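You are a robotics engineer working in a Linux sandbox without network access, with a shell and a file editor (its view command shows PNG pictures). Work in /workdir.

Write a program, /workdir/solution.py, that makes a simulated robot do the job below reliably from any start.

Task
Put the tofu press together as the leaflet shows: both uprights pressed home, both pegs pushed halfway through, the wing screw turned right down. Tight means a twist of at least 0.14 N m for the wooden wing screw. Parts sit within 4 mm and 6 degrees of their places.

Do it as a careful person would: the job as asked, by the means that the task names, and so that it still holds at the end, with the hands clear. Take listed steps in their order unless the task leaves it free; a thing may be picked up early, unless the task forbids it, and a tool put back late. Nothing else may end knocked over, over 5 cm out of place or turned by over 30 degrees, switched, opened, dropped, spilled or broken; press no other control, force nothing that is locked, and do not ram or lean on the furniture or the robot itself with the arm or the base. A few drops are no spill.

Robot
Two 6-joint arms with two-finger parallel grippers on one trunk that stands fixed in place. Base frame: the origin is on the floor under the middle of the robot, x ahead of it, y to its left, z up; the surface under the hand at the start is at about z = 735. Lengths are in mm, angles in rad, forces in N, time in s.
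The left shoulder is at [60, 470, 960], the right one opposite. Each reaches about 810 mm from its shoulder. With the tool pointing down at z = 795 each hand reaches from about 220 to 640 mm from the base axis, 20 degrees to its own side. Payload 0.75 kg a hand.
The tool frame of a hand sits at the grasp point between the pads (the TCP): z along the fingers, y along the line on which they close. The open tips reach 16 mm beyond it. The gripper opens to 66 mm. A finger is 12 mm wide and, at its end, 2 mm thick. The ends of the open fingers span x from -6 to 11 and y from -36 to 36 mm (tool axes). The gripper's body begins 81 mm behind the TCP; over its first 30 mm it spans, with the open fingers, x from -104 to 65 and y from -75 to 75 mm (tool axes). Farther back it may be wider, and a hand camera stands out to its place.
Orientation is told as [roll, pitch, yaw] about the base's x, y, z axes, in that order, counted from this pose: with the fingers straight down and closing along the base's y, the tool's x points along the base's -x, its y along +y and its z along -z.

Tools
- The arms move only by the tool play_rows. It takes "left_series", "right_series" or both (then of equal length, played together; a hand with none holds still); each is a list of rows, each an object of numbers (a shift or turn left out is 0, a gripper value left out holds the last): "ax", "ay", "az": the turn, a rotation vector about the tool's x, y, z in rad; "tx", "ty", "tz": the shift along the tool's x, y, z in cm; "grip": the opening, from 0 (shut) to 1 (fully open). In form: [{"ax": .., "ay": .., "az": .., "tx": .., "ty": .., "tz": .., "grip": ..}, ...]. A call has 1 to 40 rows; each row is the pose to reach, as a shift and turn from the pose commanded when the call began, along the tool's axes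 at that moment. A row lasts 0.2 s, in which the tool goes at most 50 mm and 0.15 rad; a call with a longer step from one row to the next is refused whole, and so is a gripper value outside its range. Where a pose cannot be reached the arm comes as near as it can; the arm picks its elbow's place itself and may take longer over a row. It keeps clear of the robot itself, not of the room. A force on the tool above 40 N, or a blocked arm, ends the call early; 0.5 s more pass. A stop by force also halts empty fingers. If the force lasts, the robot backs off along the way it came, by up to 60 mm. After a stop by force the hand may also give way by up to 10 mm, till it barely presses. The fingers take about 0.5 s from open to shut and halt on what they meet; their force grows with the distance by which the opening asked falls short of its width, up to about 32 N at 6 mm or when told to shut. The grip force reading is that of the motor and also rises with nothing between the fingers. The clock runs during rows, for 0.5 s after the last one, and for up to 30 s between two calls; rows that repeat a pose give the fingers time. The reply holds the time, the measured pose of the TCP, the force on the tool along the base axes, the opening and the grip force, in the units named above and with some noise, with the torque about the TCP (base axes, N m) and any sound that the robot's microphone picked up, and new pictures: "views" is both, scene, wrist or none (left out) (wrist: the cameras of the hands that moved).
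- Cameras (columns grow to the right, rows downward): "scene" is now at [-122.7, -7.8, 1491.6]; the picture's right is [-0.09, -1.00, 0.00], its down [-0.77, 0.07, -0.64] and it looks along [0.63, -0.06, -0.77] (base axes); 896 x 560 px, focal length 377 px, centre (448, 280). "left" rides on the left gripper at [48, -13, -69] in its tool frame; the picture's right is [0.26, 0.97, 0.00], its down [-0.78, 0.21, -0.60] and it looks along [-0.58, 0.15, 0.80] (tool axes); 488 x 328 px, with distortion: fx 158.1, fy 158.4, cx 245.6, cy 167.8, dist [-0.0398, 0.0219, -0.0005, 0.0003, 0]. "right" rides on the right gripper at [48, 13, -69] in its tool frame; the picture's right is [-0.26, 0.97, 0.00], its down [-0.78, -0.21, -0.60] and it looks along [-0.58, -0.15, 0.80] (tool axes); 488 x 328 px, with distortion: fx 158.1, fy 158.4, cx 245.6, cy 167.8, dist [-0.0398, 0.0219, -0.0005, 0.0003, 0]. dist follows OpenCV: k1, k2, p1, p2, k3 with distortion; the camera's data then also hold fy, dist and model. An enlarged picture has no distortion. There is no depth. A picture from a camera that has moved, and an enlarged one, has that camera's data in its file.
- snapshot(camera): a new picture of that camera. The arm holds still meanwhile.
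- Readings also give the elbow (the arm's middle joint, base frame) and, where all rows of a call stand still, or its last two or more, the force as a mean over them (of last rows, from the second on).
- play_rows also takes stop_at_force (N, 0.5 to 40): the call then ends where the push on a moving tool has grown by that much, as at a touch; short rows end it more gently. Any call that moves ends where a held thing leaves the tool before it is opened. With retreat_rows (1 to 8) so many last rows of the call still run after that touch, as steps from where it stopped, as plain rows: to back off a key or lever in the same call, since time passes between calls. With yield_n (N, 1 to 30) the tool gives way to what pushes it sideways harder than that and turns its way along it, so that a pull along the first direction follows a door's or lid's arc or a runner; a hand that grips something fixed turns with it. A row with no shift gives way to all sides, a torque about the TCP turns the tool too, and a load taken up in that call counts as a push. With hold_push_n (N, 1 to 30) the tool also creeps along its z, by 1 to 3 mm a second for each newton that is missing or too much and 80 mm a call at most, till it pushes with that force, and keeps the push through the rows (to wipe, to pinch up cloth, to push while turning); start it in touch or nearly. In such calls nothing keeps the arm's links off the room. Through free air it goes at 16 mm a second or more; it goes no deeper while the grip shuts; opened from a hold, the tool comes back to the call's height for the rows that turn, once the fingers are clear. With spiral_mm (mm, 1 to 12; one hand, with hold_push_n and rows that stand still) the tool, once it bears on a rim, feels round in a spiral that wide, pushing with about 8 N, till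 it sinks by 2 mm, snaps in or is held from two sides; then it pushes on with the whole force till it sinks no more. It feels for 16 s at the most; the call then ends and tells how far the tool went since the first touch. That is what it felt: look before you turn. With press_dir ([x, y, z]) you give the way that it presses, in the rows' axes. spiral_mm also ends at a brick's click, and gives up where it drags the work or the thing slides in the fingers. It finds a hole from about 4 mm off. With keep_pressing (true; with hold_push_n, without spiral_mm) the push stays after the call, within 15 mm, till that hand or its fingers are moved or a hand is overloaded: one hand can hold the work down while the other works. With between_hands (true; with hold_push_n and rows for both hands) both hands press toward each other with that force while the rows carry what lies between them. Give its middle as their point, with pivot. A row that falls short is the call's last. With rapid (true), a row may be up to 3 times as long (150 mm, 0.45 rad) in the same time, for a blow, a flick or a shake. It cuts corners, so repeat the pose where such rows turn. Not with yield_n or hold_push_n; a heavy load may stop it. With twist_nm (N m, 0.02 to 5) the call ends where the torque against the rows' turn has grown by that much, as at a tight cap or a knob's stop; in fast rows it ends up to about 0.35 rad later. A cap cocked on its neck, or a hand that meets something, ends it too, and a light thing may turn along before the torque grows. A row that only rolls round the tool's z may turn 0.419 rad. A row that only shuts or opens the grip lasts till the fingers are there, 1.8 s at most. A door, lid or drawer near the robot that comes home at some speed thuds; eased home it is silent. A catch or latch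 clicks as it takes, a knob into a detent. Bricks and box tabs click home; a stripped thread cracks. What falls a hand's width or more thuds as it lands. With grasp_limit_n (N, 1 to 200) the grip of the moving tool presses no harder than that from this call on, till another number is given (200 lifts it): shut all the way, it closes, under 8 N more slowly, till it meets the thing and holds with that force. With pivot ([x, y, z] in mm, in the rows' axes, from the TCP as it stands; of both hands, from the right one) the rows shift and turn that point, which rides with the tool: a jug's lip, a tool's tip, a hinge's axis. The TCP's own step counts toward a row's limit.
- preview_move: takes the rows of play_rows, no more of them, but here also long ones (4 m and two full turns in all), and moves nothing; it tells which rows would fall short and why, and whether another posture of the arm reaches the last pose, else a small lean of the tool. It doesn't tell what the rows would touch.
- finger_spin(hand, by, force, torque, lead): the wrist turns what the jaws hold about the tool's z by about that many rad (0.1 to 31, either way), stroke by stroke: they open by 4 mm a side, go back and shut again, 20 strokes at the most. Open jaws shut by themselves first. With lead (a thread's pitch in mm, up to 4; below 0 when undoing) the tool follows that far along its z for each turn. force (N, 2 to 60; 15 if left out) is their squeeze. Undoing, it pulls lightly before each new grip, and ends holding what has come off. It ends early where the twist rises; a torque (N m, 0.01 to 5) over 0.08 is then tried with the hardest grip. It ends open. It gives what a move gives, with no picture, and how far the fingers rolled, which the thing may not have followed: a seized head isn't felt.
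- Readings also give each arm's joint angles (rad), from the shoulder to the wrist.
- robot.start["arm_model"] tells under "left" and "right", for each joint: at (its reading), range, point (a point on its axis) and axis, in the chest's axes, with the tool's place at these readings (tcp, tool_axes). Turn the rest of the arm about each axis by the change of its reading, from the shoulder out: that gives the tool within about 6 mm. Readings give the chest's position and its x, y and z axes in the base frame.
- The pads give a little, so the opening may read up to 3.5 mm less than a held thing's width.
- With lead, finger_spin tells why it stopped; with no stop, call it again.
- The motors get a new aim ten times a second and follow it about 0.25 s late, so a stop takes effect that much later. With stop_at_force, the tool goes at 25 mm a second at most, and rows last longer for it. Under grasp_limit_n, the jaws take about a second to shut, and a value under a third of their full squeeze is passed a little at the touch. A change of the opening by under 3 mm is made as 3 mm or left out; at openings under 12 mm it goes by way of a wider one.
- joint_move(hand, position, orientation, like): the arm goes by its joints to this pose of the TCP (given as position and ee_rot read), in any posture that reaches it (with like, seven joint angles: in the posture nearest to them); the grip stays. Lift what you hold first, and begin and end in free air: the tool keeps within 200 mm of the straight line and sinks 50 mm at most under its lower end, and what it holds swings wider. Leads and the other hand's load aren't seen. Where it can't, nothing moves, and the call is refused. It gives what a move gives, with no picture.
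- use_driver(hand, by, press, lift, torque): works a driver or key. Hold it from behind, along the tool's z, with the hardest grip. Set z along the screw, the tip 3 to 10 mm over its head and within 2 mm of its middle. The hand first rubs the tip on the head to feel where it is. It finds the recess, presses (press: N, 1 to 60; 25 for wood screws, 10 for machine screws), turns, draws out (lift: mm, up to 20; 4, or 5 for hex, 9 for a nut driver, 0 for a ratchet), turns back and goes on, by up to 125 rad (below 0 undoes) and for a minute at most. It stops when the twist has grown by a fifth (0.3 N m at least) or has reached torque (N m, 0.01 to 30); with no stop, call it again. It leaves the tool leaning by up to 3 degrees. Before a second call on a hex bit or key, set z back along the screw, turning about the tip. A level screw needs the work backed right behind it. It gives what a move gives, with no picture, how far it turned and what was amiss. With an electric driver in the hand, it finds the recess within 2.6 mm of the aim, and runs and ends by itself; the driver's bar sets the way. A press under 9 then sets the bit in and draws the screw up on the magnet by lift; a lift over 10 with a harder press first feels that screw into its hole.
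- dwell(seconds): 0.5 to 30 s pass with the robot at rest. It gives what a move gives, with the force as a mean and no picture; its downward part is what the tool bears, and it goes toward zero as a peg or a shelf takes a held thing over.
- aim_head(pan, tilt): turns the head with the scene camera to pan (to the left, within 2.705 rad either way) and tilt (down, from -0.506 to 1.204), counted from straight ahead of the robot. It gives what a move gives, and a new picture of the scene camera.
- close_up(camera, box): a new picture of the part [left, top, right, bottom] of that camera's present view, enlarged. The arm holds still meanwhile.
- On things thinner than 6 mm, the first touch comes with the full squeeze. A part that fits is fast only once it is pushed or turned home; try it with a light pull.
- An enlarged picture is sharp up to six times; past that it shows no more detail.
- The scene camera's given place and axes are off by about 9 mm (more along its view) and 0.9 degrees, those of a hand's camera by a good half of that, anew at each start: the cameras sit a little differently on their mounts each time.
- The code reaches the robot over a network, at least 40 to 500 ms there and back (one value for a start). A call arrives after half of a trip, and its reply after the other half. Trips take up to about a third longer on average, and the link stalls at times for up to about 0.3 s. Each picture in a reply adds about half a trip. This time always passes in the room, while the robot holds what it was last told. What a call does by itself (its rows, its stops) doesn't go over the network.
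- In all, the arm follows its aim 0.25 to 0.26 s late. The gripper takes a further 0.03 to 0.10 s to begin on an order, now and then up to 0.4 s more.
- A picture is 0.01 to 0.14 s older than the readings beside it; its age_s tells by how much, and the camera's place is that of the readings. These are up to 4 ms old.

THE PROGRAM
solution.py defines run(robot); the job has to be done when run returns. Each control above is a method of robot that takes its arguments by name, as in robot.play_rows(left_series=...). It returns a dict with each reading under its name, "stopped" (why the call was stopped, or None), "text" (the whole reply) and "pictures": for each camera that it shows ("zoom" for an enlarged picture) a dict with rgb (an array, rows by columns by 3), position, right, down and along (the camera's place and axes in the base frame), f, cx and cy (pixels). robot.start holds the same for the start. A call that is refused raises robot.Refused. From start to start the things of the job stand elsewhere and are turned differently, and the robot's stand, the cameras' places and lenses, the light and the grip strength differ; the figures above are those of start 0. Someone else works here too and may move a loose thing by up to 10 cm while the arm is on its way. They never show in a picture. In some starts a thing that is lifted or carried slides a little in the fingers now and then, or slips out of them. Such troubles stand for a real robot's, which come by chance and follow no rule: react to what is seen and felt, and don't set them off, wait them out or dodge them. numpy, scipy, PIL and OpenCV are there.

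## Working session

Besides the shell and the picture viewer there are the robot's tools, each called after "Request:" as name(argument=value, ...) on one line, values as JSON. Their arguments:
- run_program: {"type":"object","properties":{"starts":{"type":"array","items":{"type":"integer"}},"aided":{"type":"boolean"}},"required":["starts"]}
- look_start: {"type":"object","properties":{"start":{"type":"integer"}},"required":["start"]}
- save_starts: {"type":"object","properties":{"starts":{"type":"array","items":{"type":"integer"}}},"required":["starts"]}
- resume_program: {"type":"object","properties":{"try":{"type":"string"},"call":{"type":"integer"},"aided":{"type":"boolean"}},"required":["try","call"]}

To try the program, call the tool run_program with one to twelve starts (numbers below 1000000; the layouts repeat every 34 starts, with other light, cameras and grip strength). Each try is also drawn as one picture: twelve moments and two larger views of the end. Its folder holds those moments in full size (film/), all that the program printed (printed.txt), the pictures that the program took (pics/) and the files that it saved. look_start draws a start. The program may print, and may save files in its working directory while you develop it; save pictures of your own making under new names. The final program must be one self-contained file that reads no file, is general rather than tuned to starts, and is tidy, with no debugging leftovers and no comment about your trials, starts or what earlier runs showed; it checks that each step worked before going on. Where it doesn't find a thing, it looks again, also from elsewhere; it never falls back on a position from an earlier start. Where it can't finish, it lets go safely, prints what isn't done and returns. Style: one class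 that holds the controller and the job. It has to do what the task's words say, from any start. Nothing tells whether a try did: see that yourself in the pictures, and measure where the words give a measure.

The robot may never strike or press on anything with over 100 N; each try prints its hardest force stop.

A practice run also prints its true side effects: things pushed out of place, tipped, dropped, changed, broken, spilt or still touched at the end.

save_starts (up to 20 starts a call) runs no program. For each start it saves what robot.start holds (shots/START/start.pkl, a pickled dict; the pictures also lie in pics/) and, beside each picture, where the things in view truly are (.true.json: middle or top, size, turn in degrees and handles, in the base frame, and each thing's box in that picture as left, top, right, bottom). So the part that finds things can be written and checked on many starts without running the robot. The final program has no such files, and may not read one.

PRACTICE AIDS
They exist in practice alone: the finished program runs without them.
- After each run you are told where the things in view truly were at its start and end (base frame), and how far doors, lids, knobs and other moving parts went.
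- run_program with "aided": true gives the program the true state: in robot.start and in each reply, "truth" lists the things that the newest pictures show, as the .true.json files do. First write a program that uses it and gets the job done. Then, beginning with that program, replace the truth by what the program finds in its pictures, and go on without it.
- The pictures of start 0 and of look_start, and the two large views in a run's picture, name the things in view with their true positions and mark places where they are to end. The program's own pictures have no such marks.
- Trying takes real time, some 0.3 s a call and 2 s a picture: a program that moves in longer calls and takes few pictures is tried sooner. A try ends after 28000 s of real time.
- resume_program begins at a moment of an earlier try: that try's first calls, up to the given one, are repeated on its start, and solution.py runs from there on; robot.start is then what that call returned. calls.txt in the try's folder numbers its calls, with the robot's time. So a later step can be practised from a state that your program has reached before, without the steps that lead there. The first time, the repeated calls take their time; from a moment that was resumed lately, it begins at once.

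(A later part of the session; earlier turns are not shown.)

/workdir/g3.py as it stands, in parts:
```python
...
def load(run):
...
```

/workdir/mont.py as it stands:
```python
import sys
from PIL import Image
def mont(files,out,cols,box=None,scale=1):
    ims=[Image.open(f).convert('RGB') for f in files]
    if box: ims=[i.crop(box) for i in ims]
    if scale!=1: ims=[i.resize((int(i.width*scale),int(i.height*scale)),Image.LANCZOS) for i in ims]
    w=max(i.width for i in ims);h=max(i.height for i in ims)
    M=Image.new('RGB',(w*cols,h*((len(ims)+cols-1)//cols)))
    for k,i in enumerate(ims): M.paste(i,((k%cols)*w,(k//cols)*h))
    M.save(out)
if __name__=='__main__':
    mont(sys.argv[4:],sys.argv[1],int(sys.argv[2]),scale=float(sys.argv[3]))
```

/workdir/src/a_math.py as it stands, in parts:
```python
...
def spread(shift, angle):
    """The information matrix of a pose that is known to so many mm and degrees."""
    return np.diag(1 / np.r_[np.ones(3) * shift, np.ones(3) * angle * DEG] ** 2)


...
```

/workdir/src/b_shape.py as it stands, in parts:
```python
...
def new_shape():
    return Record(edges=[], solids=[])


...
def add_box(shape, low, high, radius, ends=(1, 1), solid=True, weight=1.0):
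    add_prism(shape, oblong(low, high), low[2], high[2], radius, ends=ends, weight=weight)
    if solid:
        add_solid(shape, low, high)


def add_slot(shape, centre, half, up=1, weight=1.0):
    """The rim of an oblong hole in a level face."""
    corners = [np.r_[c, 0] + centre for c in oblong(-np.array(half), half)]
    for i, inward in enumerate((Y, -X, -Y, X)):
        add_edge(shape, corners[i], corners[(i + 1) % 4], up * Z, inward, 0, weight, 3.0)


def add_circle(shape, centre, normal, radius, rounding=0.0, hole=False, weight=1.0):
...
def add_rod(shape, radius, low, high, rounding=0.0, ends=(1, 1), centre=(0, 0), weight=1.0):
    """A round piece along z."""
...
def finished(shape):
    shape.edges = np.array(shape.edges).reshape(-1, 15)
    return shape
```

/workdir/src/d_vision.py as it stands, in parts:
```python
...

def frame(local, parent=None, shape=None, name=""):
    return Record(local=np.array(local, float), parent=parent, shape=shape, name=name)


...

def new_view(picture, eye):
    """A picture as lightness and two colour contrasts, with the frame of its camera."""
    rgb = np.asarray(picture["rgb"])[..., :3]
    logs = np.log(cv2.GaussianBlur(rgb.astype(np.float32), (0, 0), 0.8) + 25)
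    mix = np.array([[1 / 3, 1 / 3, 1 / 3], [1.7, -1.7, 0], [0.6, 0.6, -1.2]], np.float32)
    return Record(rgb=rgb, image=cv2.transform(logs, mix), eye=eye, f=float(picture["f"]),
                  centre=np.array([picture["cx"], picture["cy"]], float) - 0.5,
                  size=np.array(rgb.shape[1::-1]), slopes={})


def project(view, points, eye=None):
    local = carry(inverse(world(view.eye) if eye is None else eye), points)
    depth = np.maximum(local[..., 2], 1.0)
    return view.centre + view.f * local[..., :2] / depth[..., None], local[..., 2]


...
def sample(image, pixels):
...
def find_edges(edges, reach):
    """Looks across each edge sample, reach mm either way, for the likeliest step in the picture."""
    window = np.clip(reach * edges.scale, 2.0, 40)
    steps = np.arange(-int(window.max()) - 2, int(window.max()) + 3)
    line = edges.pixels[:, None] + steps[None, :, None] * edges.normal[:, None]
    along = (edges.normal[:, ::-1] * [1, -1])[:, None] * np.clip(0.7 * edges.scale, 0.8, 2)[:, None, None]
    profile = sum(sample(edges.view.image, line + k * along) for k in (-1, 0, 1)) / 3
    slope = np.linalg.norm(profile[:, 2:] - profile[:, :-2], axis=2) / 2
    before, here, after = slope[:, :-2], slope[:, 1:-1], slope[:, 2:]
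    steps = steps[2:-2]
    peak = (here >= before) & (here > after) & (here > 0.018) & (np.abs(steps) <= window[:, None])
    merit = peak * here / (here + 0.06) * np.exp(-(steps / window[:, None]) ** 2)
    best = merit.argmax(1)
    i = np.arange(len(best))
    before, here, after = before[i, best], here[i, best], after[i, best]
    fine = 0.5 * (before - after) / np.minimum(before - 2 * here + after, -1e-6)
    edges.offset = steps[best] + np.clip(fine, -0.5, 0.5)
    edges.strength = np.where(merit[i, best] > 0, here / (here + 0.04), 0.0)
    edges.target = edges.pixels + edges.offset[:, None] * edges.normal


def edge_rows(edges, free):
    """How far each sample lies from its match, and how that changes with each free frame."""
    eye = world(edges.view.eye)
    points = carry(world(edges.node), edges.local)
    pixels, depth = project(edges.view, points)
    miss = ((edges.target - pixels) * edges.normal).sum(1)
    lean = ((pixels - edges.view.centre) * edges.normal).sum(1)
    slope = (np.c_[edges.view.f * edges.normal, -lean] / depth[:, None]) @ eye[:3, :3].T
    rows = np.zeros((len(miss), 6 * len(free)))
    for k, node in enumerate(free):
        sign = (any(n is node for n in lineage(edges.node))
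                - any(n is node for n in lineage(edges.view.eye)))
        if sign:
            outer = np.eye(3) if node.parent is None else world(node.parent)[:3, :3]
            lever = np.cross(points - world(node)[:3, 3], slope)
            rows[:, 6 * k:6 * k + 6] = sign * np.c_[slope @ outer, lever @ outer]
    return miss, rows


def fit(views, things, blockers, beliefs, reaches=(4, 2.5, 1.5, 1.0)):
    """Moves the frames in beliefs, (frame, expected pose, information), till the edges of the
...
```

```bash
cd /workdir
python3 - <<'E'
import re
s=open('/workdir/src/d_vision.py').read()
a=s.index('def new_view');b=s.index('def project')
s=s[:a]+'''def new_view(picture, eye):
    """A picture, also as lightness and two colour contrasts, with the frame of its camera."""
    rgb = np.asarray(picture["rgb"])[..., :3]
    smooth = cv2.GaussianBlur(rgb.astype(np.float32), (0, 0), 0.8)
    return Record(rgb=rgb, smooth=smooth, image=cv2.transform(np.log(smooth + 25), CONTRASTS), eye=eye,
                  f=float(picture["f"]), centre=np.array([picture["cx"], picture["cy"]], float) - 0.5,
                  size=np.array(rgb.shape[1::-1]), slopes={})


'''+s[b:]
s=s.replace('''def frame(local''','''CONTRASTS = np.array([[1 / 3, 1 / 3, 1 / 3], [1.7, -1.7, 0], [0.6, 0.6, -1.2]], np.float32)


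def frame(local''')
a=s.index('    profile = sum(');b=s.index('def edge_rows')
s=s[:a]+'''    profile = sum(sample(edges.view.smooth, line + k * along) for k in (-1, 0, 1)) / 3
    tones = np.log(profile + 25) @ CONTRASTS.T
    slope = np.linalg.norm(tones[:, 2:] - tones[:, :-2], axis=2)[:, 2:-2] / 2
    before, here, after = slope[:, :-2], slope[:, 1:-1], slope[:, 2:]
    steps = steps[4:-4]
    peak = (here >= before) & (here > after) & (here > 0.018) & (np.abs(steps) <= window[:, None] + 0.5)
    merit = peak * here / (here + 0.06) * np.exp(-(steps / window[:, None]) ** 2)
    best = merit.argmax(1)
    i = np.arange(len(best))
    near = profile[i[:, None], best[:, None] + 4 + np.arange(-3, 4)]
    change = np.diff(near, axis=1) @ CONTRASTS.T
    change = np.maximum((change * change[:, 2:4].sum(1, keepdims=True)).sum(2), 0) ** 2 + 1e-9
    edges.offset = steps[best] + change @ np.arange(-2.5, 3) / change.sum(1)
    edges.strength = np.where(merit[i, best] > 0, here[i, best] / (here[i, best] + 0.04), 0.0)
    edges.target = edges.pixels + edges.offset[:, None] * edges.normal


'''+s[b:]
s=s.replace("steps = np.arange(-int(window.max()) - 2, int(window.max()) + 3)","steps = np.arange(-int(window.max()) - 5, int(window.max()) + 6)")
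open('/workdir/src/d_vision.py','w').write(s)
E
python3 g8.py; python3 g3.py | sed 's/np.float64//g'
cat > g9.py <<'E'
from g3 import *
from scipy.optimize import minimize
D=[load(r) for r in('007_start3','007_start15','007_start18','008_start1')]
def tune(name,make,p0,steps,pick=lambda n,r:True,sig=(3,3)):
    items=[]
    for V,eye,th,parts in D:
        for n in parts+th:
            if (n.name==name or name=='peg' and any(n is t for t in th[-2:])):
                bl=[t for t in th+parts if t is not n]
                r=fit(V[1:],[n],bl+[n],[(n,n.local.copy(),spread(*sig))],(3,2,1))
                if r.share(n)>.6 and r.matched(n)>25: items.append((V[1:],n,bl))
    def cost(p):
        sh=make(*p);c=0;w=0
        for V,n,bl in items:
            n.shape=sh;r=fit(V,[n],bl+[n],[(n,n.local.copy(),spread(*sig))],(1.5,1.5))
            for g in r.groups:
                c+=(g.weight*np.where(g.strength>0,1-np.exp(-(g.miss/g.scale/.6)**2),1)).sum();w+=g.weight.sum()
        return c/w
    p=np.array(p0,float);best=cost(p);print(name,len(items),best)
    for sc in(1,1,.5):
        for i in range(len(p)):
            for d in(1,-1):
                moved=False
                while True:
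                    q=p.copy();q[i]+=d*steps[i]*sc;c=cost(q)
                    if c<best-.001: p,best,moved=q,c,True
                    else: break
                if moved: break
    print('  ',p,best)
def scr(t,z0,r,c0,c1,rt,zt,rp,rn):
    s = new_shape()
    add_box(s, (-t, -27, z0), (t, 27, 35.5), r)
    add_rod(s, rn, c1, z0, ends=(0, 0), weight=0.5)
    add_rod(s, 14, c0, c1, 1.0)
    add_rod(s, rt, zt, c0, ends=(0, 0), weight=0.3)
    add_rod(s, rp, -30, zt, ends=(0, 0));add_rod(s,5,-35.5,-30,ends=(1,0),weight=.0);add_circle(s,(0,0,-35.5),-Z,5)
    return finished(s)
tune('wooden wing screw',scr,[8,17.5,3.5,1,9,8.8,-19,7,7],[.5,.5,.5,.5,.5,.3,1,.3,.5])
def up(r,a,b,r1,r2,zh,rh,ta,tb):
    s = new_shape()
    add_box(s, (-16, -13, a), (16, 13, b), r)
    add_box(s, (-12+ta, -9+ta, -71), (12-ta, 9-ta, a), r1, ends=(1, 0))
    add_box(s, (-12+tb, -9+tb, b), (12-tb, 9-tb, 71), r2, ends=(0, 1))
    for k in (-1, 1):
        add_circle(s, ((12-tb) * k, 0, zh), k * X, rh, hole=True, weight=1.5)
    return finished(s)
tune('press upright',up,[2,-51,24,1,1.5,53,4.5,0,0],[.5,.5,.5,.5,.5,.4,.2,.2,.2])
def bl(r1,r2,a,b):
    s = new_shape();add_rod(s, 22, -28, 28, r1,ends=(0,1));add_circle(s,(0,0,-28),-Z,22,r2)
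    add_circle(s, (0, 0, 28), Z, a, hole=True);add_circle(s, (0, 0, -28), -Z, b, hole=True)
    return finished(s)
tune('pressure block',bl,[2.5,2.5,11,12],[.5,.5,.25,.25])
def pl(t,r,k):
    s = new_shape();add_box(s, (-43, -58, -19), (43, 58, t), r, ends=(0.5, 1));add_rod(s, k, t, 19, 1.0, ends=(0, 0.5), weight=0.6);return finished(s)
tune('pressing plate',pl,[-9,.5,11],[.5,.4,.25])
def bm(r,a,b,c):
    s = new_shape();add_box(s, (-22, -130, -12), (22, 130, 12), r)
    for k in (-1, 1):
        add_circle(s, (0, 0, 12 * k), k * Z, a, hole=True)
        for y in (-POST_Y, POST_Y): add_slot(s, (0, y, 12 * k), (b,c), k)
    return finished(s)
tune('press beam',bm,[3,9.5,12.7,9.7],[.5,.2,.2,.2])
E
time python3 g9.py | grep -v np.float
```

```text
[-1.316  8.326 -0.346  0.21   0.059  2.687  0.092  0.406 15.962] 0.1984013255863839
[[-0.511 -0.235  1.514 -0.041  0.002  0.001]
 [ 0.313  0.227 -0.218  0.131  0.007 -0.281]
 [-0.028  0.028 -0.623 -0.077  0.049  0.347]
 [ 0.121 -0.141 -0.178 -0.007 -0.066 -0.586]]
[ 5.13  1.45 -1.14 -0.41 -0.11  0.9 ] [(0.89), (0.64), (0.82), (0.81), (0.86), (0.84), (0.77), (0.78)]
[  1.13 -11.52  -5.2   -0.64  -0.4    0.94] [(0.9), (0.66), (0.77), (0.8), (0.79), (0.75), (0.81), (0.81)]
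[ 1.8   2.52 -0.06 -0.21 -0.09  0.29] [(0.89), (0.68), (0.83), (0.79), (0.83), (0.82), (0.81), (0.8)]
wooden wing screw 4 0.3949146226446677
   [  7.5   16.75   3.75  -0.75   9.25   9.1  -21.     7.     8.  ] 0.22865622146253123
press upright 5 0.18793008165166708
   [  2.   -50.5   23.     1.75   2.    52.2    4.5    0.     0.  ] 0.14321657487527084
pressure block 4 0.055161164435308475
   [ 2.75  1.5  11.12 12.75] 0.01716577003461367
pressing plate 4 0.08080909777200447
   [-9.5   0.9  10.75] 0.06701769549278544
press beam 4 0.0722576558308053
   [ 2.25  9.5  12.6   9.7 ] 0.015606202805307105
real	0m30.538s
user	0m29.612s
sys	0m1.074s
```

```bash
cd /workdir; ls; cat src/a_math.py src/b_shape.py
```

```text
an1.py
an2.py
cal_008_start1.pkl
cal_008_start18.pkl
dev.py
fing.pkl
g1.py
g2.py
g3.py
g4.py
g5.py
g6.py
g7.py
g8.py
g9.py
kin0.py
m.png
mont.py
pics
plot.py
runs
shots
solution.py
src
start0
tab.py
tab.txt
"""Puts the tofu press together with two arms, guided by the head and hand cameras.

Lengths are in mm and angles in rad. A pose is a 4 x 4 matrix in the base frame.
"""
from types import SimpleNamespace as Record

import cv2
import numpy as np
from scipy.spatial.transform import Rotation

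X, Y, Z = np.eye(3)
DEG = np.pi / 180


def unit(v):
    v = np.asarray(v, float)
    return v / np.maximum(np.linalg.norm(v, axis=-1, keepdims=True), 1e-12)


def turn(vector):
    return Rotation.from_rotvec(vector).as_matrix()


def turn_of(matrix):
    return Rotation.from_matrix(matrix).as_rotvec()


def pose(place=(0, 0, 0), axes=None):
    out = np.eye(4)
    out[:3, 3] = place
    if axes is not None:
        out[:3, :3] = axes
    return out


def inverse(a):
    return pose(-a[:3, :3].T @ a[:3, 3], a[:3, :3].T)


def carry(a, points):
    return np.asarray(points, float) @ a[:3, :3].T + a[:3, 3]


def nudge(a, step):
    """The pose shifted by step[:3] and turned about its own origin by step[3:], in outer axes."""
    return pose(a[:3, 3] + step[:3], turn(step[3:]) @ a[:3, :3])


def shifted(a, shift):
    return pose(a[:3, 3] + shift, a[:3, :3])


def gap(a, b):
    """The step that nudge takes from pose a to pose b."""
    return np.r_[b[:3, 3] - a[:3, 3], turn_of(b[:3, :3] @ a[:3, :3].T)]


def length(v):
    return float(np.linalg.norm(v))


def spread(shift, angle):
    """The information matrix of a pose that is known to so many mm and degrees."""
    return np.diag(1 / np.r_[np.ones(3) * shift, np.ones(3) * angle * DEG] ** 2)


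def cross_matrix(v):
    return np.array([[0, -v[2], v[1]], [v[2], 0, -v[0]], [-v[1], v[0], 0]])


# ---------------------------------------------------------------- shapes
# A shape is a list of edge samples, which are matched to pictures, and of solids, which hide
# things and must not be hit. An edge sample is: point on the axis of the rounding, tangent, the
# normals of the two faces, rounding radius, weight, and side (non-zero on a round flank).

def new_shape():
    return Record(edges=[], solids=[])


def add_edge(shape, a, b, first, second, radius=0.0, weight=1.0, step=4.0):
    a, b, first, second = (np.asarray(v, float) for v in (a, b, first, second))
    span = length(b - a)
    trim = min(radius + 0.8, 0.35 * span)
    inset = radius * (first + second) / (1 + first @ second)
    for s in np.linspace(trim, span - trim, max(2, int(span / step) + 1)):
        shape.edges.append(np.r_[a + (b - a) * s / span - inset, unit(b - a), first, second,
                                 radius, weight, 0])


def add_solid(shape, low, high, axes=np.eye(3), round_=False):
    low, high = np.asarray(low, float), np.asarray(high, float)
    shape.solids.append((pose(axes @ (low + high) / 2, axes), (high - low) / 2, round_))


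def add_prism(shape, outline, low, high, radius, axes=np.eye(3), ends=(1, 1), weight=1.0):
    """Edges of an anticlockwise outline in x and y, drawn out along z; ends weights the two faces."""
    outline = np.asarray(outline, float)
    count = len(outline)
    ways = unit(np.roll(outline, -1, 0) - outline)
    normals = np.c_[ways[:, 1], -ways[:, 0], np.zeros(count)] @ axes.T
    for i in range(count):
        here, there = outline[i], outline[(i + 1) % count]
        for level, sign, share in ((low, -1, ends[0]), (high, 1, ends[1])):
            if share:
                add_edge(shape, axes @ np.r_[here, level], axes @ np.r_[there, level], normals[i],
                         sign * axes[:, 2], radius, weight * share)
        if ways[i - 1, 0] * ways[i, 1] - ways[i - 1, 1] * ways[i, 0] > 0.9:
            add_edge(shape, axes @ np.r_[here, low], axes @ np.r_[here, high], normals[i - 1],
                     normals[i], radius, weight)


def oblong(low, high):
    return [(low[0], low[1]), (high[0], low[1]), (high[0], high[1]), (low[0], high[1])]


def add_box(shape, low, high, radius, ends=(1, 1), solid=True, weight=1.0):
    add_prism(shape, oblong(low, high), low[2], high[2], radius, ends=ends, weight=weight)
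    if solid:
        add_solid(shape, low, high)


def add_slot(shape, centre, half, up=1, weight=1.0):
    """The rim of an oblong hole in a level face."""
    corners = [np.r_[c, 0] + centre for c in oblong(-np.array(half), half)]
    for i, inward in enumerate((Y, -X, -Y, X)):
        add_edge(shape, corners[i], corners[(i + 1) % 4], up * Z, inward, 0, weight, 3.0)


def add_circle(shape, centre, normal, radius, rounding=0.0, hole=False, weight=1.0):
    normal = np.asarray(normal, float)
    across = unit(np.cross(normal, X if abs(normal[0]) < 0.9 else Y))
    for angle in np.linspace(0, 2 * np.pi, max(10, int(radius * 1.8)), endpoint=False):
        out = turn(angle * normal) @ across
        point = np.asarray(centre) + (radius - rounding) * out - rounding * normal
        shape.edges.append(np.r_[point, np.cross(normal, out), normal, -out if hole else out,
                                 rounding, weight, 0])


def add_rod(shape, radius, low, high, rounding=0.0, ends=(1, 1), centre=(0, 0), weight=1.0):
    """A round piece along z."""
    trim = min(rounding + 0.8, 0.4 * (high - low))
    for level in np.linspace(low + trim, high - trim, max(2, int((high - low) / 3))):
        for side in (-1, 1):
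            shape.edges.append(np.r_[centre, level, Z, X, Y, radius, weight, side])
    for level, sign, share in ((low, -1, ends[0]), (high, 1, ends[1])):
        if share:
            add_circle(shape, np.r_[centre, level], sign * Z, radius, rounding, weight=weight * share)
    add_solid(shape, np.r_[np.array(centre) - radius, low], np.r_[np.array(centre) + radius, high],
              round_=True)


def finished(shape):
    shape.edges = np.array(shape.edges).reshape(-1, 15)
    return shape
```

```bash
cd /workdir; cat src/c_parts.py src/d_vision.py
```

```text
# ---------------------------------------------------------------- the kit
# Kit axes: the origin is the middle of the base's top, x away from the robot, y along the base.

BOARD_TOP, TABLE_TOP = -24.0, -36.0
GROOVE_X, NOTCH_Y, POST_Y = 50.3, 65.0, 108.0
UPRIGHT_AXES = np.array([Y, Z, X]).T


def board_shape():
    s = new_shape()
    add_box(s, (-220, -450, TABLE_TOP), (120, 450, BOARD_TOP), 0.5, ends=(0, 0.25), solid=False)
    add_solid(s, (-220, -450, TABLE_TOP), (120, 450, BOARD_TOP - 3))
    for y in (375, 270):
        add_box(s, (-191.8, y - 19.8, BOARD_TOP), (-148.2, y + 19.8, -12), 0, ends=(0, 0.3), weight=0.5)
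        add_slot(s, (-170, y, -12), (12.8, 9.8))
    for x in (-179, -131):
        add_box(s, (x - 4, -270, BOARD_TOP), (x + 4, -185, -11), 0, ends=(0, 0.3), weight=0.5)
    for x in (-85, -30, 30, 85):
        for near in (x - 13.5, x + 5.5):
            add_solid(s, (near, 275, BOARD_TOP), (near + 8, 325, -8))
    add_rod(s, 19, BOARD_TOP, 0, ends=(0, 1), centre=(-138, -380), weight=0.3)
    add_circle(s, (-138, -380, 0), Z, 9.5, hole=True, weight=0.5)
    return finished(s)


def base_shape():
    s = new_shape()
    add_box(s, (-85, -135, BOARD_TOP), (85, 135, 0), 3, ends=(0.2, 1))
    for k in (-1, 1):
        add_slot(s, (GROOVE_X * k, 0, 0), (5.3, 85.6), weight=0.5)
        add_slot(s, (0, POST_Y * k, 0), (12.3, 9.3), weight=2)
    return finished(s)


def side_shape(half, height, notch, floor, holes, rows):
    """A mould side: thickness along x, length along y, its notches open toward +z."""
    s = new_shape()
    low, high = -height / 2, height / 2
    cuts = [notch + 5.4, notch - 5.4, -notch + 5.4, -notch - 5.4]
    outline = [(-half, low), (half, low), (half, high)]
    for a, b in (cuts[:2], cuts[2:]):
        outline += [(a, high), (a, floor), (b, floor), (b, high)]
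    add_prism(s, outline + [(-half, high)], -5, 5, 0.0, UPRIGHT_AXES)
    add_solid(s, (-5, -half, low), (5, half, floor))
    for a, b in ((cuts[0], half), (cuts[2], cuts[1]), (-half, cuts[3])):
        add_solid(s, (-5, a, low), (5, b, high))
    for y in holes:
        for z in rows:
            for k in (-1, 1):
                add_circle(s, (5 * k, y, z), k * X, 2, hole=True, weight=0.4)
    return finished(s)


def plate_shape():
    s = new_shape()
    add_box(s, (-43, -58, -19), (43, 58, -9), 0.5, ends=(0.5, 1))
    add_rod(s, 11, -9, 19, 1.0, ends=(0, 0.5), weight=0.6)
    return finished(s)


def block_shape():
    s = new_shape()
    add_rod(s, 22, -28, 28, 2.5)
    add_circle(s, (0, 0, 28), Z, 11, hole=True)
    add_circle(s, (0, 0, -28), -Z, 12, hole=True)
    return finished(s)


def upright_shape():
    s = new_shape()
    add_box(s, (-16, -13, -51), (16, 13, 24), 2.0)
    add_box(s, (-12, -9, -71), (12, 9, -51), 1.0, ends=(1, 0))
    add_box(s, (-12, -9, 24), (12, 9, 71), 1.5, ends=(0, 1))
    for k in (-1, 1):
        add_circle(s, (12 * k, 0, 53), k * X, 4.5, hole=True, weight=1.5)
    return finished(s)


def beam_shape():
    s = new_shape()
    add_box(s, (-22, -130, -12), (22, 130, 12), 3)
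    for k in (-1, 1):
        add_circle(s, (0, 0, 12 * k), k * Z, 9.5, hole=True)
        for y in (-POST_Y, POST_Y):
            add_slot(s, (0, y, 12 * k), (12.7, 9.7), k)
    return finished(s)


def peg_shape():
    s = new_shape()
    add_rod(s, 4, -35, 35, ends=(0, 0))
    add_rod(s, 2.8, -40, 40, ends=(0, 0), weight=0)
    for k in (-1, 1):
        add_circle(s, (0, 0, 40 * k), k * Z, 2.8)
    return finished(s)


def screw_shape():
    s = new_shape()
    add_box(s, (-8, -27, 17.5), (8, 27, 35.5), 3.5)
    add_rod(s, 7, 9, 17.5, ends=(0, 0), weight=0.5)
    add_rod(s, 14, 1, 9, 1.0)
    add_rod(s, 8.8, -19, 1, ends=(0, 0), weight=0.3)
    add_rod(s, 6.5, -35.5, -19, 1.5, ends=(1, 0))
    return finished(s)


def hand_shape(opening):
    """The gripper in tool axes: tapered fingers with their edges, rails, motor and cameras."""
    s = new_shape()

    def section(z):
        back = 16 - z
        return 5.2 + 0.31 * back, opening / 2 + 0.3 + 0.08 * back, opening / 2 + 2.2 + 0.37 * back

    for k in (-1, 1):
        levels = (16, 8, 0, -10, -22, -36, -56)
        for top, bottom in zip(levels, levels[1:]):
            wide, _, outer = section(0.25 * top + 0.75 * bottom)
            inner, outer = section(top)[1], min(outer, opening / 2 + 28)
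            add_solid(s, (-wide, min(k * inner, k * outer), bottom), (wide, max(k * inner, k * outer), top))
        add_solid(s, (-24, k * (opening / 2 + 18) - 10, -77), (24, k * (opening / 2 + 18) + 10, -56))
    add_solid(s, (-23, -76, -103), (23, 76, -77))
    add_solid(s, (-42, -26, -200), (24, 26, -103))
    add_solid(s, (-118, -24, -145), (-42, 24, -98))
    add_solid(s, (20, -26, -96), (62, 26, -76))
    return finished(s)


# ---------------------------------------------------------------- fitting shapes to pictures
# Cameras and things are frames: a pose relative to a parent frame, with a prior belief.

CONTRASTS = np.array([[1 / 3, 1 / 3, 1 / 3], [1.7, -1.7, 0], [0.6, 0.6, -1.2]], np.float32)


def frame(local, parent=None, shape=None, name=""):
    return Record(local=np.array(local, float), parent=parent, shape=shape, name=name)


def world(node):
    return node.local if node.parent is None else world(node.parent) @ node.local


def lineage(node):
    return [] if node is None else [node] + lineage(node.parent)


def camera_pose(picture):
    axes = np.array([picture["right"], picture["down"], picture["along"]], float).T
    return pose(picture["position"], Rotation.from_matrix(axes).as_matrix())


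def new_view(picture, eye):
    """A picture, also as lightness and two colour contrasts, with the frame of its camera."""
    rgb = np.asarray(picture["rgb"])[..., :3]
    smooth = cv2.GaussianBlur(rgb.astype(np.float32), (0, 0), 0.8)
    return Record(rgb=rgb, smooth=smooth, image=cv2.transform(np.log(smooth + 25), CONTRASTS), eye=eye,
                  f=float(picture["f"]), centre=np.array([picture["cx"], picture["cy"]], float) - 0.5,
                  size=np.array(rgb.shape[1::-1]), slopes={})


def project(view, points, eye=None):
    local = carry(inverse(world(view.eye) if eye is None else eye), points)
    depth = np.maximum(local[..., 2], 1.0)
    return view.centre + view.f * local[..., :2] / depth[..., None], local[..., 2]


def ray_to_level(view, pixels, level):
    eye = world(view.eye)
    pixels = np.asarray(pixels, float)
    rays = np.concatenate([(pixels - view.centre) / view.f, np.ones(pixels.shape[:-1] + (1,))], -1)
    rays = rays @ eye[:3, :3].T
    return eye[:3, 3] + rays * ((level - eye[2, 3]) / rays[..., 2:])


def solids_of(nodes):
    """All solids of these frames as arrays in the base frame."""
    rows = [(world(n) @ place, half, round_, id(n)) for n in nodes
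            for place, half, round_ in n.shape.solids]
    places = np.array([r[0] for r in rows]).reshape(-1, 4, 4)
    return Record(axes=places[:, :3, :3], centre=places[:, :3, 3],
                  half=np.array([r[1] for r in rows]).reshape(-1, 3),
                  round=np.array([r[2] for r in rows], bool), owner=np.array([r[3] for r in rows]))


def hidden(points, eye, solids, grow):
    """Which points are behind one of the solids, each grown by its margin."""
    out = np.zeros(len(points), bool)
    if not len(points) or not len(solids.half):
        return out
    rays = eye - points
    spans = np.linalg.norm(rays, axis=1)
    rays = rays / spans[:, None]
    half = np.maximum(solids.half + np.reshape(grow, (-1, 1)), 0.01)
    offset = eye - solids.centre
    miss = (offset ** 2).sum(1) - (rays @ offset.T) ** 2
    i, k = np.nonzero(miss < (half ** 2).sum(1))
    start = np.einsum("nij,ni->nj", solids.axes[k], points[i] - solids.centre[k])
    way = np.einsum("nij,ni->nj", solids.axes[k], rays[i])
    way = np.where(np.abs(way) < 1e-9, 1e-9, way)
    one, two = (-half[k] - start) / way, (half[k] - start) / way
    enter, leave = np.minimum(one, two).max(1), np.maximum(one, two).min(1)
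    a, b = (way[:, :2] ** 2).sum(1), (way[:, :2] * start[:, :2]).sum(1)
    root = b * b - a * ((start[:, :2] ** 2).sum(1) - half[k, 0] ** 2)
    chord = np.sqrt(np.maximum(root, 0))
    enter = np.where(solids.round[k], np.maximum(enter, (-b - chord) / a), enter)
    leave = np.where(solids.round[k], np.minimum(leave, (-b + chord) / a), leave)
    out[i[(leave > enter + 1e-6) & (leave > 1.0) & (enter < spans[i] - 5)]] = True
    return out


def outline_of(shape, eye):
    """The edge points that face a camera at eye (shape's axes): points, tangents, weights, outward."""
    e = shape.edges
    axis, tangent, first, second = e[:, :3], e[:, 3:6], e[:, 6:9], e[:, 9:12]
    radius, weight, side = e[:, 12], e[:, 13], e[:, 14]
    ray = unit(eye - axis)
    facing = np.c_[(ray * first).sum(1), (ray * second).sum(1)]
    across = unit(np.cross(tangent, ray))
    middle = unit(first + second)
    across *= np.where(side != 0, side, np.sign((across * middle).sum(1)))[:, None]
    crease = (facing.min(1) > 0) & (side == 0)
    rounded = crease & (radius > 0)
    keep = ((facing.max(1) > 0.08) | (side != 0)) & (np.abs((ray * tangent).sum(1)) < 0.95)
    keep &= ~(rounded & (facing.min(1) < 0.15))
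    points = axis + radius[:, None] * np.where(crease[:, None], middle, across)
    weight = weight * np.where(rounded, 0.15 / np.maximum(radius, 1.0) ** 2, 1.0)
    index = np.nonzero(keep)[0]
    return Record(points=points[keep], tangent=tangent[keep], weight=weight[keep],
                  outward=across[keep], rim=~crease[keep], index=index)


def visible_edges(view, node, solids, margin=1.0):
    place, eye = world(node), world(view.eye)[:3, 3]
    o = outline_of(node.shape, carry(inverse(place), eye))
    points = carry(place, o.points)
    pixels, depth = project(view, points)
    keep = (depth > 15) & (pixels > 4).all(1) & (pixels < view.size - 5).all(1)
    keep[keep] = ~hidden(points[keep], eye, solids, np.where(solids.owner == id(node), -0.9, margin))
    along = unit(project(view, points[keep] + 0.5 * o.tangent[keep] @ place[:3, :3].T)[0] - pixels[keep])
    normal = np.c_[along[:, 1], -along[:, 0]]
    outward = project(view, points[keep] + 0.5 * o.outward[keep] @ place[:3, :3].T)[0] - pixels[keep]
    normal *= np.where((normal * outward).sum(1) < 0, -1, 1)[:, None]
    return Record(view=view, node=node, local=o.points[keep], pixels=pixels[keep], normal=normal,
                  weight=o.weight[keep], scale=view.f / depth[keep], rim=o.rim[keep],
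                  index=o.index[keep])


def sample(image, pixels):
    pixels = np.asarray(pixels, np.float32)
    flat = pixels.reshape(-1, 2)
    count = len(flat)
    flat = np.vstack([flat, np.zeros((-count % 512, 2), np.float32)]).reshape(-1, 512, 2)
    if not count:
        return np.zeros(pixels.shape[:-1] + image.shape[2:], np.float32)
    out = cv2.remap(image, flat, None, cv2.INTER_LINEAR, borderMode=cv2.BORDER_REPLICATE)
    return out.reshape((-1,) + image.shape[2:])[:count].reshape(pixels.shape[:-1] + image.shape[2:])


def find_edges(edges, reach):
    """Looks across each edge sample, reach mm either way, for the likeliest step in the picture."""
    window = np.clip(reach * edges.scale, 2.0, 40)
    steps = np.arange(-int(window.max()) - 5, int(window.max()) + 6)
    line = edges.pixels[:, None] + steps[None, :, None] * edges.normal[:, None]
    along = (edges.normal[:, ::-1] * [1, -1])[:, None] * np.clip(0.7 * edges.scale, 0.8, 2)[:, None, None]
    profile = sum(sample(edges.view.smooth, line + k * along) for k in (-1, 0, 1)) / 3
    tones = np.log(profile + 25) @ CONTRASTS.T
    slope = np.linalg.norm(tones[:, 2:] - tones[:, :-2], axis=2)[:, 2:-2] / 2
    before, here, after = slope[:, :-2], slope[:, 1:-1], slope[:, 2:]
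    steps = steps[4:-4]
    peak = (here >= before) & (here > after) & (here > 0.018) & (np.abs(steps) <= window[:, None] + 0.5)
    merit = peak * here / (here + 0.06) * np.exp(-(steps / window[:, None]) ** 2)
    best = merit.argmax(1)
    i = np.arange(len(best))
    near = profile[i[:, None], best[:, None] + 4 + np.arange(-3, 4)]
    change = np.diff(near, axis=1) @ CONTRASTS.T
    change = np.maximum((change * change[:, 2:4].sum(1, keepdims=True)).sum(2), 0) ** 2 + 1e-9
    edges.offset = steps[best] + change @ np.arange(-2.5, 3) / change.sum(1)
    edges.strength = np.where(merit[i, best] > 0, here[i, best] / (here[i, best] + 0.04), 0.0)
    edges.target = edges.pixels + edges.offset[:, None] * edges.normal


def edge_rows(edges, free):
    """How far each sample lies from its match, and how that changes with each free frame."""
    eye = world(edges.view.eye)
    points = carry(world(edges.node), edges.local)
    pixels, depth = project(edges.view, points)
    miss = ((edges.target - pixels) * edges.normal).sum(1)
    lean = ((pixels - edges.view.centre) * edges.normal).sum(1)
    slope = (np.c_[edges.view.f * edges.normal, -lean] / depth[:, None]) @ eye[:3, :3].T
    rows = np.zeros((len(miss), 6 * len(free)))
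    for k, node in enumerate(free):
        sign = (any(n is node for n in lineage(edges.node))
                - any(n is node for n in lineage(edges.view.eye)))
        if sign:
            outer = np.eye(3) if node.parent is None else world(node.parent)[:3, :3]
            lever = np.cross(points - world(node)[:3, 3], slope)
            rows[:, 6 * k:6 * k + 6] = sign * np.c_[slope @ outer, lever @ outer]
    return miss, rows


def fit(views, things, blockers, beliefs, reaches=(4, 2.5, 1.5, 1.0)):
    """Moves the frames in beliefs, (frame, expected pose, information), till the edges of the
    things lie on those in the pictures. Tells the covariance and how well each thing matches."""
    free = [b[0] for b in beliefs]
    groups, normal = [], np.eye(6 * len(free))
    for reach in reaches:
        solids = solids_of(blockers)
        groups = [visible_edges(v, t, solids, 1.0 + 0.3 * reach) for v in views for t in things
                  if v.eye.name in getattr(t, "seen_by", (v.eye.name,))]
        groups = [g for g in groups if len(g.pixels)]
        for g in groups:
            find_edges(g, reach)
        for tight in (0.5, 0.35, 0.25):
            normal, pull = np.zeros((6 * len(free),) * 2), np.zeros(6 * len(free))
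            for k, (node, expected, information) in enumerate(beliefs):
                part = slice(6 * k, 6 * k + 6)
                normal[part, part] += information
                pull[part] += information @ gap(node.local, expected)
            for g in groups:
                miss, rows = edge_rows(g, free)
                width = np.maximum(tight * reach * g.scale, 0.5)
                noise = 0.5 ** 2 + (0.35 * g.scale) ** 2 + 0.3 * width ** 2
                weight = g.weight * g.strength / (1 + (miss / width) ** 2) ** 1.5 / noise * 0.5
                normal += rows.T @ (rows * weight[:, None])
                pull += rows.T @ (miss * weight)
                g.miss = miss
            if free:
                step = np.linalg.solve(normal, pull)
                for k, node in enumerate(free):
                    node.local = nudge(node.local, step[6 * k:6 * k + 6])
    matched, seen = {}, {}
    for g in groups:
        good = (g.strength > 0) * np.exp(-(g.miss / np.maximum(0.9 * g.scale, 1.2)) ** 2)
        matched[id(g.node)] = matched.get(id(g.node), 0) + (good * g.weight).sum()
        seen[id(g.node)] = seen.get(id(g.node), 0) + g.weight.sum()
    return Record(covariance=np.linalg.inv(normal), groups=groups,
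                  matched=lambda *nodes: sum(matched.get(id(n), 0) for n in nodes),
                  share=lambda *nodes: (sum(matched.get(id(n), 0) for n in nodes)
                                        / max(sum(seen.get(id(n), 0) for n in nodes), 8)))


def slope_maps(view, blur):
    """The strength of the picture's edges by direction, smeared over so many pixels."""
    if blur not in view.slopes:
        dx, dy = (cv2.Sobel(view.image, cv2.CV_32F, *d, scale=1 / 8) for d in ((1, 0), (0, 1)))
        xx, yy, xy = (dx * dx).sum(2), (dy * dy).sum(2), (dx * dy).sum(2)
        size = np.sqrt(xx + yy)
        heading = 0.5 * np.arctan2(2 * xy, xx - yy)
        size = np.clip((size - 0.015) / 0.06, 0, 1)
        disc = cv2.getStructuringElement(cv2.MORPH_ELLIPSE, (2 * (blur // 2) + 1,) * 2)
        maps = []
        for k in range(8):
            layer = size * np.maximum(np.cos(2 * (heading - k * np.pi / 8)), 0) ** 3
            layer = cv2.dilate(cv2.blur(layer.astype(np.float32), (3, 3)), disc)
            maps.append(cv2.GaussianBlur(layer, (0, 0), 0.5 * blur))
        view.slopes[blur] = np.array(maps)
    return view.slopes[blur]


def edge_score(view, blur, pixels, normal):
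    """The edge strength under samples at these pixels (any leading axes), none outside the picture."""
    maps = slope_maps(view, blur)
    layer = np.round(np.arctan2(normal[..., 1], normal[..., 0]) * 8 / np.pi).astype(int) % 8
    u, v = np.round(pixels[..., 0]).astype(int), np.round(pixels[..., 1]).astype(int)
    inside = (u >= 0) & (v >= 0) & (u < view.size[0]) & (v < view.size[1])
    return maps[layer, v.clip(0, view.size[1] - 1), u.clip(0, view.size[0] - 1)] * inside


def search(views, things, blockers, node, covariance, tries=1500):
    """Moves one frame to where the things' edges match best, within the given spread."""
    solids = solids_of(blockers)
    groups = [visible_edges(v, t, solids, 2.0) for v in views for t in things
              if v.eye.name in getattr(t, "seen_by", (v.eye.name,))]
    stride = 1 + sum(len(g.pixels) for g in groups) // 450
    chance = np.random.default_rng(0)
    root = np.linalg.cholesky(covariance + 1e-10 * np.eye(6))
    start, origin = node.local.copy(), world(node)[:3, 3]
    outer = np.eye(3) if node.parent is None else world(node.parent)[:3, :3]
    pool = np.zeros((1, 6))
    for width, blur in ((1.0, 7), (0.4, 5), (0.2, 3), (0.1, 3)):
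        draws = pool[chance.integers(len(pool), size=tries)] + width * chance.standard_normal((tries, 6))
        draws[:len(pool)] = pool
        steps = draws @ root.T
        turns, shifts = turn(steps[:, 3:] @ outer.T), steps[:, :3] @ outer.T
        score, total = np.zeros(tries), 1e-6
        for g in groups:
            sign = (any(n is node for n in lineage(g.node)) - any(n is node for n in lineage(g.view.eye)))
            if not sign or not len(g.pixels):
                continue
            points = carry(world(g.node), g.local[::stride]) - origin
            if sign > 0:
                points = points @ turns.transpose(0, 2, 1) + shifts[:, None]
            else:
                points = (points - shifts[:, None]) @ turns
            pixels = project(g.view, points + origin)[0]
            score += edge_score(g.view, blur, pixels, g.normal[::stride]) @ g.weight[::stride]
            total += g.weight[::stride].sum()
        score = score / total - 0.004 * (draws ** 2).sum(1)
        pool = draws[np.argsort(-score)[:12]]
    node.local = nudge(start, root @ pool[0])
```

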